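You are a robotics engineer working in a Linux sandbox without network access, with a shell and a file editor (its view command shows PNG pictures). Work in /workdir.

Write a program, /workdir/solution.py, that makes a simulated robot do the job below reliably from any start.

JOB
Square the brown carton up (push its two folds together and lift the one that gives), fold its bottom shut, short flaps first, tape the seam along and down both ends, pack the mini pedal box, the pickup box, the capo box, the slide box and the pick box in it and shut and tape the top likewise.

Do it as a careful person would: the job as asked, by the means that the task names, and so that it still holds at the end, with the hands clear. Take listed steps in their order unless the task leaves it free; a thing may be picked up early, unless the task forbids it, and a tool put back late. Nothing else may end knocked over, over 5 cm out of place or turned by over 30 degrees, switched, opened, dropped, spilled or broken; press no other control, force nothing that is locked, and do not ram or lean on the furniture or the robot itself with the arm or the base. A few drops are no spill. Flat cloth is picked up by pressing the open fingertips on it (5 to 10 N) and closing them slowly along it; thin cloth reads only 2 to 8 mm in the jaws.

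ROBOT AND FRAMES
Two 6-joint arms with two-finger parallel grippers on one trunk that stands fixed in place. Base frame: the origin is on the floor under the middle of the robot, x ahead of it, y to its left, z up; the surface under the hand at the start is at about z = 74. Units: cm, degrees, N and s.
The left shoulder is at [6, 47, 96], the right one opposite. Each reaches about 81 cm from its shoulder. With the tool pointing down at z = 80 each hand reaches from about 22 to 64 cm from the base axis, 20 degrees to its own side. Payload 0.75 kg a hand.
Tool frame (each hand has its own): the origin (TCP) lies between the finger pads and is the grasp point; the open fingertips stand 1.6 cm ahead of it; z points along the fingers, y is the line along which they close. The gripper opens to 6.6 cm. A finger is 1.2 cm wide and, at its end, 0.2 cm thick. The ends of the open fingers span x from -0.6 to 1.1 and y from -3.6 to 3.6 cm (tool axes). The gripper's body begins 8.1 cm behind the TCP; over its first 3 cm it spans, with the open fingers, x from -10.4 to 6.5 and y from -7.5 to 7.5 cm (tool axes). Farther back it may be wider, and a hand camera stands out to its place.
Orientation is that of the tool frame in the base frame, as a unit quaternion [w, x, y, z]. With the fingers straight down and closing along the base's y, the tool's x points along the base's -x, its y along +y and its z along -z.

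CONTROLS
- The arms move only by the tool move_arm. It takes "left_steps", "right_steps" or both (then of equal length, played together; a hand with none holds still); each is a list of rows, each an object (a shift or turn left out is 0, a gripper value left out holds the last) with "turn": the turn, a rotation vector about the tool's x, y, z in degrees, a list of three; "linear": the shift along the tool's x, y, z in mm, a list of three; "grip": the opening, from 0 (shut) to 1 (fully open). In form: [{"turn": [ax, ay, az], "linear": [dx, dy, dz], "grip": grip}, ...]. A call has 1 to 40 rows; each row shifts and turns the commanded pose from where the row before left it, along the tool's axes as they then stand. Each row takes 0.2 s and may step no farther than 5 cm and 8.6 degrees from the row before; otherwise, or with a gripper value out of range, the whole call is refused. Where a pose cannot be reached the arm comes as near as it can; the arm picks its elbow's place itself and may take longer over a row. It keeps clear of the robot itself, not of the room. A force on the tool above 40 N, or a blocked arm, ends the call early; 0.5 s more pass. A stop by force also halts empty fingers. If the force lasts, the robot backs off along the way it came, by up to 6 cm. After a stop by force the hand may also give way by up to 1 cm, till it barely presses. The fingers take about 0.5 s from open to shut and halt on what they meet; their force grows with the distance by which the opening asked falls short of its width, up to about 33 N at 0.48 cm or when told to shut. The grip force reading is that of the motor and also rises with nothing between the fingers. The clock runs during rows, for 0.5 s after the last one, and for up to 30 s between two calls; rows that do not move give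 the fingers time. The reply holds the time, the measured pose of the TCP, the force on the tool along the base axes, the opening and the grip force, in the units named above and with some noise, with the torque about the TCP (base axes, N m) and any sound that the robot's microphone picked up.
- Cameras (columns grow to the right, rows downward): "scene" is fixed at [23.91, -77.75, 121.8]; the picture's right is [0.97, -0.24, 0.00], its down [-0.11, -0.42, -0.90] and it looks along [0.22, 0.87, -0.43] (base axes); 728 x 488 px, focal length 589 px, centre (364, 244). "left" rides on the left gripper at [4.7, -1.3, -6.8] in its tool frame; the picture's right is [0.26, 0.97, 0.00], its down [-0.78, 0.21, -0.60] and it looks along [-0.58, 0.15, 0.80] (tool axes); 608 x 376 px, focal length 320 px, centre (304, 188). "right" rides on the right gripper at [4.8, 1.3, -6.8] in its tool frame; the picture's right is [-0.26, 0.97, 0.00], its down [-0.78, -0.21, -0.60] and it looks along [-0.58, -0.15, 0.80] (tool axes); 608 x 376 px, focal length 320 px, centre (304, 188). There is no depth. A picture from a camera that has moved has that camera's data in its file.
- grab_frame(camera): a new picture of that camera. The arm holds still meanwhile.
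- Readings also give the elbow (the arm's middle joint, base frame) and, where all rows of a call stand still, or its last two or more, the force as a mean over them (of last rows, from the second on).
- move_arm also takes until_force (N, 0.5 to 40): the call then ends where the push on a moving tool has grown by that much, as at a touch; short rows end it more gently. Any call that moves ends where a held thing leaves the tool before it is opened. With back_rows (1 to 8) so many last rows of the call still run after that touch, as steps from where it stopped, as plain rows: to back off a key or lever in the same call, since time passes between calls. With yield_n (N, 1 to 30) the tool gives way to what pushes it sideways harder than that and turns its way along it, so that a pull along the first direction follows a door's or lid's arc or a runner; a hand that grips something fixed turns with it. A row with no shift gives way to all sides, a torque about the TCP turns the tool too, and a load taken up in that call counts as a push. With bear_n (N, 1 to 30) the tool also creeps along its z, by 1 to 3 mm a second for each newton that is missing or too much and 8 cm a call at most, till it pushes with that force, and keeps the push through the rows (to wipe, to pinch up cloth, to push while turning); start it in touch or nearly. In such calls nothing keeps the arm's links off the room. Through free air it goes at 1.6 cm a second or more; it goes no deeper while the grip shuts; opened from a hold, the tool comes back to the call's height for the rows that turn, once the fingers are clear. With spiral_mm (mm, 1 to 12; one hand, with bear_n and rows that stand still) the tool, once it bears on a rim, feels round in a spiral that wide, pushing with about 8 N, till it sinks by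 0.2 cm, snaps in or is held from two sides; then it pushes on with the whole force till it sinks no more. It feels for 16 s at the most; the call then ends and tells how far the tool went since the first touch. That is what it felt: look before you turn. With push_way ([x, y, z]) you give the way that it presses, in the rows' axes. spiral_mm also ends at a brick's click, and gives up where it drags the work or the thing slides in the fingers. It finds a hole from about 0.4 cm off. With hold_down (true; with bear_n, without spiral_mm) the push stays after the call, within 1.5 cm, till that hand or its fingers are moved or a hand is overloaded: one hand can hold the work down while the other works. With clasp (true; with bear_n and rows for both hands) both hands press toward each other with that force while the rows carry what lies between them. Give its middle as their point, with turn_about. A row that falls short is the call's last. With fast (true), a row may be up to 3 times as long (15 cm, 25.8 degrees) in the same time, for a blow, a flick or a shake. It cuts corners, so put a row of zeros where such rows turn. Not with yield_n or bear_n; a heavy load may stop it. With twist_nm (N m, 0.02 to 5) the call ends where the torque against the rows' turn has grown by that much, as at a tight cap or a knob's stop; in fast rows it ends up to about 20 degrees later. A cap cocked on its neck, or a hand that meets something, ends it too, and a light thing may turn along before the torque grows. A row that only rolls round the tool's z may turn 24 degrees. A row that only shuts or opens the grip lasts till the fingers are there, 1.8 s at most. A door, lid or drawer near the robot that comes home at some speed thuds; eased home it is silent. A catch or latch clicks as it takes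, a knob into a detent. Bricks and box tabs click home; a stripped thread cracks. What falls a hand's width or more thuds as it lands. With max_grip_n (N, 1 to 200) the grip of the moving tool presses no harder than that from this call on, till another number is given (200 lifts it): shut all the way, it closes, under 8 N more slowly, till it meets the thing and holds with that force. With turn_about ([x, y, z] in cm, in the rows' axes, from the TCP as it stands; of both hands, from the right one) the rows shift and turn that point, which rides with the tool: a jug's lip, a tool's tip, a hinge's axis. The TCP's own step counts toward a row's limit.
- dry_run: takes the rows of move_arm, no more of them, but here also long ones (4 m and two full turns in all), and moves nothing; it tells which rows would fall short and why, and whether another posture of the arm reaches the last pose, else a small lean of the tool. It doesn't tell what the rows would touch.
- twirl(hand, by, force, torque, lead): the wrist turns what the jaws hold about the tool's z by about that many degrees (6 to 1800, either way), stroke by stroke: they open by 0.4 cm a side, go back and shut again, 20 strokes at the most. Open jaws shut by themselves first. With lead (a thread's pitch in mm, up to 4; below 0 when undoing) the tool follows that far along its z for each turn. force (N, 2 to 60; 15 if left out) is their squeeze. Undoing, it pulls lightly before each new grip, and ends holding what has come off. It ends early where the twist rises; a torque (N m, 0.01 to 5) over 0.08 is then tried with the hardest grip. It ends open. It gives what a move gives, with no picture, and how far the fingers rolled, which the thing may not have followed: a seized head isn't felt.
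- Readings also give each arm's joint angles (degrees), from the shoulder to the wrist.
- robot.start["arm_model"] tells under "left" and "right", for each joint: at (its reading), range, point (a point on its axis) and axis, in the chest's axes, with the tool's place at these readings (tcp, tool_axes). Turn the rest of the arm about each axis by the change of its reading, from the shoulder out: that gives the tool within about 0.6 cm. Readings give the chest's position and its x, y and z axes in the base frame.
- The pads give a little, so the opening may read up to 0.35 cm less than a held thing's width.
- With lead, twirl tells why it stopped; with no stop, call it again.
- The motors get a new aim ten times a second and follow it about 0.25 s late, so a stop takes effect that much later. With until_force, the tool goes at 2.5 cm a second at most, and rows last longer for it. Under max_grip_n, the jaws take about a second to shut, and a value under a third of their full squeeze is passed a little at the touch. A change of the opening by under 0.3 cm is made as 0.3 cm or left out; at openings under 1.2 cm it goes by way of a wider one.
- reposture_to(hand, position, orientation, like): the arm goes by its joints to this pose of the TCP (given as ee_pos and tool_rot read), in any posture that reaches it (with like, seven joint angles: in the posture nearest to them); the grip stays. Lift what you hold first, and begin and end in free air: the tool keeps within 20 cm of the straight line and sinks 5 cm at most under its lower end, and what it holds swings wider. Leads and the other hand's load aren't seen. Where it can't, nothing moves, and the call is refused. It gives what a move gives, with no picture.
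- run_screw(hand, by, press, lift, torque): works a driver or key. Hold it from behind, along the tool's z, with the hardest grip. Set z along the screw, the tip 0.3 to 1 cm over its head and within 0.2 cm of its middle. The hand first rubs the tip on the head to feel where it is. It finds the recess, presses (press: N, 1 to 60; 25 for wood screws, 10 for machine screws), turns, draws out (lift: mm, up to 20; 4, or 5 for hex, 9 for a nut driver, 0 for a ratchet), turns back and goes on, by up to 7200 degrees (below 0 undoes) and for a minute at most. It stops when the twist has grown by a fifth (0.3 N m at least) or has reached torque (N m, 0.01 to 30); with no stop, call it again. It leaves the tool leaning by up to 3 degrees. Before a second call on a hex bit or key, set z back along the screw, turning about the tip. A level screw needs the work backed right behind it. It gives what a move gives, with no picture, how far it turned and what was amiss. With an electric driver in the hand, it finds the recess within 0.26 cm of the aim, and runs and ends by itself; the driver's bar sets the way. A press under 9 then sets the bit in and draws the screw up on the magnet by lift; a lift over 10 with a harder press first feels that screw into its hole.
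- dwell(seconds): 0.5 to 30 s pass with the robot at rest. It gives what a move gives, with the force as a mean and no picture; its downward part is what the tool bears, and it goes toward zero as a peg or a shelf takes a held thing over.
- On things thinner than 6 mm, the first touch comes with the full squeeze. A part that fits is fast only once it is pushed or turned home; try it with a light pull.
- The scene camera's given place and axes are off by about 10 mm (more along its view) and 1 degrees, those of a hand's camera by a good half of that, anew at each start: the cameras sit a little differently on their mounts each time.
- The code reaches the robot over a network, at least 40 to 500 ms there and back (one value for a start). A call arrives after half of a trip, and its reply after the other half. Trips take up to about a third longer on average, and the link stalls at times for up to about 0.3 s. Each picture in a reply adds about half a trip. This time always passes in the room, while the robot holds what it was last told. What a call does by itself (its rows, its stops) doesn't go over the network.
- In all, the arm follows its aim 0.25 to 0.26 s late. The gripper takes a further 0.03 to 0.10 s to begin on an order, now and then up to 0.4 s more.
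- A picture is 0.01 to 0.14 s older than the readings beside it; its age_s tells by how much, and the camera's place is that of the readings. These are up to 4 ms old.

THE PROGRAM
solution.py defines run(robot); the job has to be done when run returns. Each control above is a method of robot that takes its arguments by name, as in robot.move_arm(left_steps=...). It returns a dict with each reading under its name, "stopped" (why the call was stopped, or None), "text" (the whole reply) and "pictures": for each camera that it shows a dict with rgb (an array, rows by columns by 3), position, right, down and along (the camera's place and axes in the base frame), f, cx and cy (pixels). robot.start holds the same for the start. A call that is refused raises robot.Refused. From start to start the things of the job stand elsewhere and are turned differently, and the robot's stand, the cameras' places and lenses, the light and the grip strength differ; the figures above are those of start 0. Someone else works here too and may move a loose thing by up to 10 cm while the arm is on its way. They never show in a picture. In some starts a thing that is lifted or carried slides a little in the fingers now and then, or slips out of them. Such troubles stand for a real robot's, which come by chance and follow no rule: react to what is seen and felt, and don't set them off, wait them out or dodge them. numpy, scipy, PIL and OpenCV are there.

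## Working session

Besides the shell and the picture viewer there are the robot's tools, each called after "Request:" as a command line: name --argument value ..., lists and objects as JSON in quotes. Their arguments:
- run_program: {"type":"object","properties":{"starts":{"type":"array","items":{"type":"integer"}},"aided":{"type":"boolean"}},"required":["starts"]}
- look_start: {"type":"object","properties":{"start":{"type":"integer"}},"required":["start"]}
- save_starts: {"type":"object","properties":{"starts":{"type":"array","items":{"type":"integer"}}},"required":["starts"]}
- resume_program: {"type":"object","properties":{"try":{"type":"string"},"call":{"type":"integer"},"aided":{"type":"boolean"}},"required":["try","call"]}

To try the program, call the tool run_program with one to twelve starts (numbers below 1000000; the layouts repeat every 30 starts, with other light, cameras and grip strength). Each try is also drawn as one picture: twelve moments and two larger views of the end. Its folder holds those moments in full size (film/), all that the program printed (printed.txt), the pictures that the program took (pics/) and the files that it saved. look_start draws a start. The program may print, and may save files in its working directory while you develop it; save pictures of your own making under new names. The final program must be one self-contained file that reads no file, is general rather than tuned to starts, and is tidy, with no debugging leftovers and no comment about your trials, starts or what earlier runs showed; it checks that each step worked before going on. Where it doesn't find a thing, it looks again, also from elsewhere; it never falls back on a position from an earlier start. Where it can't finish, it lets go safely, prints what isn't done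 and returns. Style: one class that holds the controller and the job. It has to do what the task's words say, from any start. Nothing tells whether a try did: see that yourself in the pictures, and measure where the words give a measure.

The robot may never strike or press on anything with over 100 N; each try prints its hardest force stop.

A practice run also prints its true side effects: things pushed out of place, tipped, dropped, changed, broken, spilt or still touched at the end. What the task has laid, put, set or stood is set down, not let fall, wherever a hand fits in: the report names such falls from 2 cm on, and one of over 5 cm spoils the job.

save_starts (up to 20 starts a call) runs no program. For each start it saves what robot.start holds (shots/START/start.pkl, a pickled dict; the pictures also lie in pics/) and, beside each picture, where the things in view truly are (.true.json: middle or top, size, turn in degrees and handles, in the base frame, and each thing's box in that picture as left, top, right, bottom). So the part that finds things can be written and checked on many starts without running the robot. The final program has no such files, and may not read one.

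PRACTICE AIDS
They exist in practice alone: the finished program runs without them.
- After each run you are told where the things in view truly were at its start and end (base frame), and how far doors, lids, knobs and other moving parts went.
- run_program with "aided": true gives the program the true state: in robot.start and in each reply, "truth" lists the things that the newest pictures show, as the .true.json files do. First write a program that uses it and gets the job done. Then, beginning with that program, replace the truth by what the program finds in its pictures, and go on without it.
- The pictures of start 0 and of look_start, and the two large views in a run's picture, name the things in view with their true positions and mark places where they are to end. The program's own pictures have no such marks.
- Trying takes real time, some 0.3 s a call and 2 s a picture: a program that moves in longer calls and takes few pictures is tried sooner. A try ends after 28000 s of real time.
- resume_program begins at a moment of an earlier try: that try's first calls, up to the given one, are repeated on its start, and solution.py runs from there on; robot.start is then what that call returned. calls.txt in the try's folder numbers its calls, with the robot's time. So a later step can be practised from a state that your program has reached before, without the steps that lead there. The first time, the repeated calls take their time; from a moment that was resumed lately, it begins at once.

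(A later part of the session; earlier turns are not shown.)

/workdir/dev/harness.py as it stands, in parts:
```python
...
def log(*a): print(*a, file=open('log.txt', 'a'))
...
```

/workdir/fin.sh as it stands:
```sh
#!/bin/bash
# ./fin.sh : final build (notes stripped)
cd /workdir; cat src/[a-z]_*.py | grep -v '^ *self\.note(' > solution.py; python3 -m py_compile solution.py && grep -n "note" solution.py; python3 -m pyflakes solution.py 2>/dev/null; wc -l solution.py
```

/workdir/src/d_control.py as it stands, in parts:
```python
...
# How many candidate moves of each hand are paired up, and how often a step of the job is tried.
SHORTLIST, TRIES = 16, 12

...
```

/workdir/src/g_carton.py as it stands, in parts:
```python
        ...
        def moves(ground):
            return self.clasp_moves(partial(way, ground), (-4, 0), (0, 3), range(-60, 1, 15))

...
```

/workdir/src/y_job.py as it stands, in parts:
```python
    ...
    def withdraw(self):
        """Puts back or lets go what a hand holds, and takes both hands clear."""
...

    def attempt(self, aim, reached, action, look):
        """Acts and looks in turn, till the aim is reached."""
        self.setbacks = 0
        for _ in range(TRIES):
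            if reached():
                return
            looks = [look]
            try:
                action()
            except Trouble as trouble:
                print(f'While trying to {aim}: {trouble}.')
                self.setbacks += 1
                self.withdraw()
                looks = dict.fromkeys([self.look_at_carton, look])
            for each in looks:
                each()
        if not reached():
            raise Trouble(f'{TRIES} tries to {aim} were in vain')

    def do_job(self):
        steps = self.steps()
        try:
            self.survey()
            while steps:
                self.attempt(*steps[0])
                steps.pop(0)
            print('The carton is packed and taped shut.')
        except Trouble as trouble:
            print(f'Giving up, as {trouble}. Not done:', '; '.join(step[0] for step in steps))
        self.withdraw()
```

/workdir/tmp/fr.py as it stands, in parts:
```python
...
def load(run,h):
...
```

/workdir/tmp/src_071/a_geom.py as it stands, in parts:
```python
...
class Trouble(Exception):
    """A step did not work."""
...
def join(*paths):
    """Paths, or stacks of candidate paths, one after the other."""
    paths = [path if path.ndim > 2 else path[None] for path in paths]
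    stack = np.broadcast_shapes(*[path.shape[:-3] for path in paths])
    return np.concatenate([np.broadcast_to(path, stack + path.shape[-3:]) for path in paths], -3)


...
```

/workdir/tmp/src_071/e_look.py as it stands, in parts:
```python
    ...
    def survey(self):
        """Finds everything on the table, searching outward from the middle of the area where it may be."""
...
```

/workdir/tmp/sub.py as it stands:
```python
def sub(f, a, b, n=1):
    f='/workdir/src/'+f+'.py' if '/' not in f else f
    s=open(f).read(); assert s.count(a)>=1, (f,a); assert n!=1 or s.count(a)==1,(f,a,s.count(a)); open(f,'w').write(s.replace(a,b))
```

```bash
cd /workdir; cat > tmp/q7.py <<'E'
import glob,re,pickle,numpy as np
for f in sorted(glob.glob('/workdir/runs/0[67][1567]_*/log.txt')):
    L=open(f).read().split('\n'); d=f[:-8]
    for i,l in enumerate(L):
        if 'WITHDRAW' in l and 'slipped out' in l:
            n=int(l.split()[0]); g=[x for x in L[:i] if ' gripped ' in x][-1]; k=int(g.split()[0])
            M={m[0]:m for m in pickle.load(open(d+'/moves.pkl','rb'))[1]}; h='right' if 'right' in l else 'left'
            nxt=[x for x in L[i:] if ' box ' in x or ' gun ' in x][:1]
            print(d[14:],g.split()[4],h[0],'calls',n-k,'dt %.1f'%(M[n][3]['time_s']-M[k][3]['time_s']),np.round(M[k][3][h+'_ee_pos']),np.round(M[n][3][h+'_ee_pos']),re.sub(r'.*?\(','(',nxt[0],1)[:50] if nxt else '')
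E
python3 tmp/q7.py; grep -h "^table" runs/07[15]*/log.txt | grep -c "False"; grep -h " grip \[" runs/0[67][157]*/log.txt | sed 's/\[ */[/g' | awk '{print $4,$6,$7}' | tr -d '[]' | sed 's/phi//' | awk '{printf "%s/%s/%s ", $1,$2,$3}' | cut -c1-1500
```

```text
066_start42 handle r calls 40 dt 116.2 [ 36. -69.  77.] [ 42. -66. 107.] 
066_start44 slide r calls 1 dt 2.5 [33.  0. 77.] [33.  0. 86.] (32.6,-0.4,75.6,-1) (-0.8,0.0,-0.0,-0) t0 
067_start72 mini r calls 1 dt 2.2 [27. -4. 78.] [27. -4. 86.] (26.6,-5.3,76.2,91) (-0.3,-0.3,-0.0,-0) t0 
067_start72 capo r calls 1 dt 2.1 [32. -7. 76.] [32. -7. 85.] (31.9,-6.9,75.2,145) (-0.3,-0.2,-0.0,-0) t0 
067_start78 handle r calls 2 dt 4.6 [ 33. -68.  77.] [ 35. -68.  83.] (38.8,-67.5,76.9,1) (1.3,0.3,0.0,-0) 
071_start105 capo l calls 1 dt 2.4 [43. 20. 77.] [43. 20. 86.] (43.2,18.9,75.6,75) (0.7,-0.5,-0.0,-0) t0 
071_start105 capo r calls 1 dt 2.3 [29. -0. 76.] [29. -0. 85.] (29.7,-0.9,75.2,-1) (0.4,-0.3,-0.0,-0) t0 
071_start109 pickup l calls 1 dt 2.2 [59. 22. 77.] [59. 23. 86.] (58.5,23.3,76.0,-61) (-0.3,0.4,-0.0,0) t0 
075_start117 mini r calls 1 dt 2.2 [33. -1. 78.] [33. -1. 87.] (32.8,-0.9,76.2,2) (0.2,0.1,-0.0,-0) t0 
075_start118 capo r calls 2 dt 2.8 [27. -3. 76.] [27. -3. 86.] (27.0,-2.9,75.2,146) (-0.2,0.1,-0.0,0) t0 
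0
-6./-0.1/51.4 -5.7/-0.2/52.4 -5.5/-0.2/53.2 -5.8/-0.2/53.3 -5.7/-0.2/54.5 -5.4/-0.1/54.7 -5.6/-0.5/53.4 -5.8/0.1/56.8 -5.3/-0.3/53.8 -5.4/-0.3/53.3 -5.4/-0.3/53.6 -5.3/-0.4/54.2 -5.5/-0.1/53.8 -6.3/0.3/61.3 -5.7/-0.1/53.1 -5.4/-0.3/55.8 -5.2/-0.5/57.5 -5.5/-0.5/55.3 -5.7/-0./ -5.9/-0.1/57.9 -5.5/-0.2/54.2 -5.5/-0.3/56.6 -5.5/-0.5/55.7 -6.1/-0.1/58.2 -5.9/-0.2/56.5 -5.2/-0.3/56.6 -5.4/-0.3/56.1 -5.7/-0.5/51.1 -6./-0.3/51.8 -5.9/-0.3/52.6 -6.2/-0.2/55.9 -5.6/-0.5/53.9 -5.5/-0.2/55.6 -5.5/-0.2/55.1 -5.5/-0.2/53.1 -5.6/-0./ -5.3/-0.6/54.7 -5.6/-0.5/54.9 -5.8/-0.2/52.0 -5.6/-0.4/54.7 -5.5/-0.5/55.8 -5.3/-0.4/55.6 -6./0.1/53.1 -5.7/-0.2/54.8 -5.2/-0.4/53.0 -5.5/-0.4/52.7 -5.6/-0.4/52.7 -5.6/-0.5/54.0 -5.5/-0.2/54.6 -6.3/0.6/58.3 -5.5/-0.5/53.3 -5.8/-0.2/54.6 -5.2/-0.3/56.6 -5.7/0.3/53.8 -5.4/0.2/54.2 -5.5/-0.2/51.9 -5.5/-0.1/53.2 -5.9/-0.2/54.8 -5.5/-0.2/55.2 -5.7/-0.5/54.9 -5.5/-0.5/54.1 -5.7/-0.4/53.9 -5.6/-0.3/50.8 -6.1/-0.3/52.6 -6./-0.2/52.7 -5.5/-0.5/51.3 -6.5/-0.2/54.2 -5.8/-0.4/52.5 -5.5/-0.7/53.3 -5.5/-0.2/53.8 -6./-0.2/54.2 -6./-0.2/53.8 -6./-0./ -6.2/-0.1/52.4 -5.8/-0.1/53.2 -6./0.3/55.6 -5.4/-0.4/53.5 -5.4/-0.4/54.4 /workdir/tmp/q7.py:9: DeprecationWarning: 'count' is passed as positional argument
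  print(d[14:],g.split()[4],h[0],'calls',n-k,'dt %.1f'%(M[n][3]['time_s']-M[k][3]['time_s']),np.round(M[k][3][h+'_ee_pos']),np.round(M[n][3][h+'_ee_pos']),re.sub(r'.*?\(','(',nxt[0],1)[:50] if nxt else '')
```

```bash
cd /workdir; cat > tmp/e1.py <<'E'
exec(open('tmp/sub.py').read())
s=open('src/y_job.py').read()
a=s.index("    def attempt(")
s=s[:a]+'''    def attempt(self, aim, reached, action, look):
        """Acts and looks in turn, till the aim is reached."""
        self.setbacks, looks = 0, []
        for _ in range(TRIES):
            try:
                for each in looks:
                    each()
                if reached():
                    return
                action()
                looks = [look]
            except Trouble as trouble:
                print(f'While trying to {aim}: {trouble}.')
                self.setbacks, looks = self.setbacks + 1, dict.fromkeys([self.look_at_carton, look])
                self.withdraw()
        raise Trouble(f'all tries to {aim} were in vain')

    def do_job(self):
        steps = self.steps()
        try:
            self.survey()
            while steps:
                self.attempt(*steps[0])
                steps.pop(0)
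            print('The carton is packed and taped shut.')
        except (Trouble, self.robot.Refused, ValueError, IndexError) as trouble:
            print(f'Giving up, as {trouble}. Not done:', '; '.join(step[0] for step in steps))
        self.withdraw()
'''
open('src/y_job.py','w').write(s)
sub('d_control','SHORTLIST, TRIES = 16, 12','SHORTLIST, TRIES = 16, 14')
E
python3 tmp/e1.py; ./fin.sh; sed -n 1,200p src/a_geom.py
```

```text
1097:        """Takes note of a thing that goes with the holding hand, given in the tool's frame."""
1420:        """Takes note of the carton's new state; the packed boxes have gone along with it."""
2264 solution.py
"""Squares a flat carton, tapes its bottom, packs five boxes in it and tapes it shut.

Units are cm, degrees, N and s. A frame is a 4 x 4 matrix, given in the base frame unless
said otherwise. Most functions take stacks of frames, so that many candidate motions can
be judged at once. A solid is a list of blocks, each a frame with its three half sizes.
"""
import itertools
import re
from contextlib import suppress
from functools import cache, partial
from types import SimpleNamespace

import cv2
import numpy as np
from scipy.optimize import minimize
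from scipy.spatial.transform import Rotation

HANDS = ('left', 'right')
OTHER = {'left': 'right', 'right': 'left'}
TABLE = 74.0


class Trouble(Exception):
    """A step did not work."""


class NoRoom(Trouble):
    """A step cannot be done as things stand."""


# ---------------------------------------------------------------- geometry

def vec(*values):
    return np.array(values, float)


def norm(v):
    return np.linalg.norm(v, axis=-1)


def unit(v):
    return v / norm(v)[..., None]


def sin(degrees):
    return np.sin(np.radians(degrees))


def cos(degrees):
    return np.cos(np.radians(degrees))


def atan(y, x):
    return np.degrees(np.arctan2(y, x))


def wrap(degrees, period=360):
    return (degrees + period / 2) % period - period / 2


def grid(*ranges):
    """All combinations of the values, as columns that broadcast against a row of waypoints."""
    return [values.reshape(-1, 1).astype(float) for values in np.meshgrid(*ranges, indexing='ij')]


def shift(x=0.0, y=0.0, z=0.0):
    offset = np.stack(np.broadcast_arrays(x, y, z), -1)
    frame = np.zeros(offset.shape[:-1] + (4, 4)) + np.eye(4)
    frame[..., :3, 3] = offset
    return frame


def turn(axis, degrees):
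    i, j = {'x': (1, 2), 'y': (2, 0), 'z': (0, 1)}[axis]
    frame = np.zeros(np.shape(degrees) + (4, 4)) + np.eye(4)
    frame[..., i, i] = frame[..., j, j] = cos(degrees)
    frame[..., j, i] = sin(degrees)
    frame[..., i, j] = -frame[..., j, i]
    return frame


def stand(x, y, z, yaw):
    return shift(x, y, z) @ turn('z', yaw)


def lean(toward, degrees):
    """A tool that points down and leans its tips along the bearing `toward`.

    Its jaws close across that bearing, and its camera is on the low side.
    """
    return turn('z', toward) @ turn('y', 180 - np.asarray(degrees))


def origin(frame):
    return frame[..., :3, 3]


def yaw_of(frame):
    return atan(frame[..., 1, 0], frame[..., 0, 0])


def invert(frame):
    back = np.zeros_like(frame)
    back[..., :3, :3] = np.swapaxes(frame[..., :3, :3], -1, -2)
    back[..., :3, 3:] = -back[..., :3, :3] @ frame[..., :3, 3:]
    back[..., 3, 3] = 1
    return back


def apply(frame, points):
    return points @ np.swapaxes(frame[..., :3, :3], -1, -2) + frame[..., None, :3, 3]


def step_frame(step):
    """The frame of a shift and a rotation vector, six numbers in all."""
    frame = shift(*step[:3])
    frame[:3, :3] = Rotation.from_rotvec(step[3:], degrees=True).as_matrix()
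    return frame


def step_between(a, b):
    """The shift and the rotation vector from a to b, in the axes of a."""
    change = invert(a) @ b
    return np.r_[origin(change), Rotation.from_matrix(change[:3, :3]).as_rotvec(degrees=True)]


def part_way(path, share):
    """The frame at a share of the way along a path."""
    leg = min(int(share * (len(path) - 1)), len(path) - 2)
    return path[leg] @ step_frame(step_between(path[leg], path[leg + 1]) * (share * (len(path) - 1) - leg))


def glide(start, goal, share):
    """A level frame at a share of the way from one to another."""
    x, y, z = (start[..., k, 3] + (goal[..., k, 3] - start[..., k, 3]) * share for k in range(3))
    return stand(x, y, z, yaw_of(start) + wrap(yaw_of(goal) - yaw_of(start)) * share)


def ramp(*values, count=5):
    """Evenly spaced values from each of the given ones to the next."""
    return np.interp(np.arange((len(values) - 1) * count + 1) / count, np.arange(len(values)), values)


def join(*paths):
    """Paths, or stacks of candidate paths, one after the other."""
    paths = [path if path.ndim > 2 else path[None] for path in paths]
    stack = np.broadcast_shapes(*[path.shape[:-3] for path in paths])
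    return np.concatenate([np.broadcast_to(path, stack + path.shape[-3:]) for path in paths], -3)


def block(frame, *size):
    return frame, vec(*size) / 2


def ring(frame, radius, count):
    """A circle on a frame's x-y plane, made of blocks that are mere lines."""
    return [block(frame @ turn('z', 360 * k / count) @ shift(radius * (2 + cos(180 / count)) / 3), 0, 2 * radius * sin(180 / count), 0)
            for k in range(count)]


def moved(frame, solid):
    return [(frame @ part, half) for part, half in solid]


def distance(points, solid):
    """How far the points are from a solid; below zero inside it."""
    nearest = np.full(points.shape[:-1], 99.0)
    for frame, half in solid:
        out = np.abs(apply(invert(frame), points)) - half
        x, y, z = out[..., 0], out[..., 1], out[..., 2]
        gap = np.sqrt(np.maximum(x, 0) ** 2 + np.maximum(y, 0) ** 2 + np.maximum(z, 0) ** 2)
        nearest = np.minimum(nearest, gap + np.minimum(np.maximum(np.maximum(x, y), z), 0))
    return nearest


def outline(solid, spacing=2.5):
    """Points along the edges of a solid."""
    points = []
    for frame, half in solid:
        shares = np.array(list(itertools.product(*[np.linspace(-1, 1, int(2 * h / spacing) + 2) for h in half])))
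        points.append(apply(frame, shares[(np.abs(shares) == 1).sum(1) >= 2] * half))
    return np.vstack(points)


# ---------------------------------------------------------------- the arms

SHOULDER = {'left': vec(6, 47, 96), 'right': vec(6, -47, 96)}
JOINT_SIGN = {'left': vec(-1, 1, 1, -1, 1, -1), 'right': np.ones(6)}
UPPER_ARM, FOREARM, HAND = vec(5.95, 0, 30), 30.0, 19.97
# The wrist is kept bent one way, so that no move runs through its singular posture.
JOINT_LOW = vec(-174, -103, 3, -174, 10, -174.5)
JOINT_HIGH = vec(174, 69, 177, 174, 122, 174.5)
# In N m for each degree.
STIFFNESS = vec(2.65, 2.65, 3.5, 1.25, 1.4, 1.0)
OPEN = 6.6
# The tool's frame, seen from the middle of the fingertips.
TIPS = shift(-0.25, 0, -1.6)
TIP_CORNERS = np.array([(x, y, 0) for x in (-0.6, 0.6) for y in (-0.2, 0.2)])
PLATFORM = [block(shift(-1.5, 0, 64.8), 40, 200, 40)]
```

```bash
cd /workdir && wc -l solution.py && grep -c 'self.note(' solution.py; python3 -c "import ast;ast.parse(open('solution.py').read());print('ok')"; ls
```

```text
2264 solution.py
0
ok
__pycache__
dev
dv.sh
fin.sh
last.sh
lg.sh
mk.sh
pics
runs
shots
solution.py
src
start0
tl.sh
tmp
```

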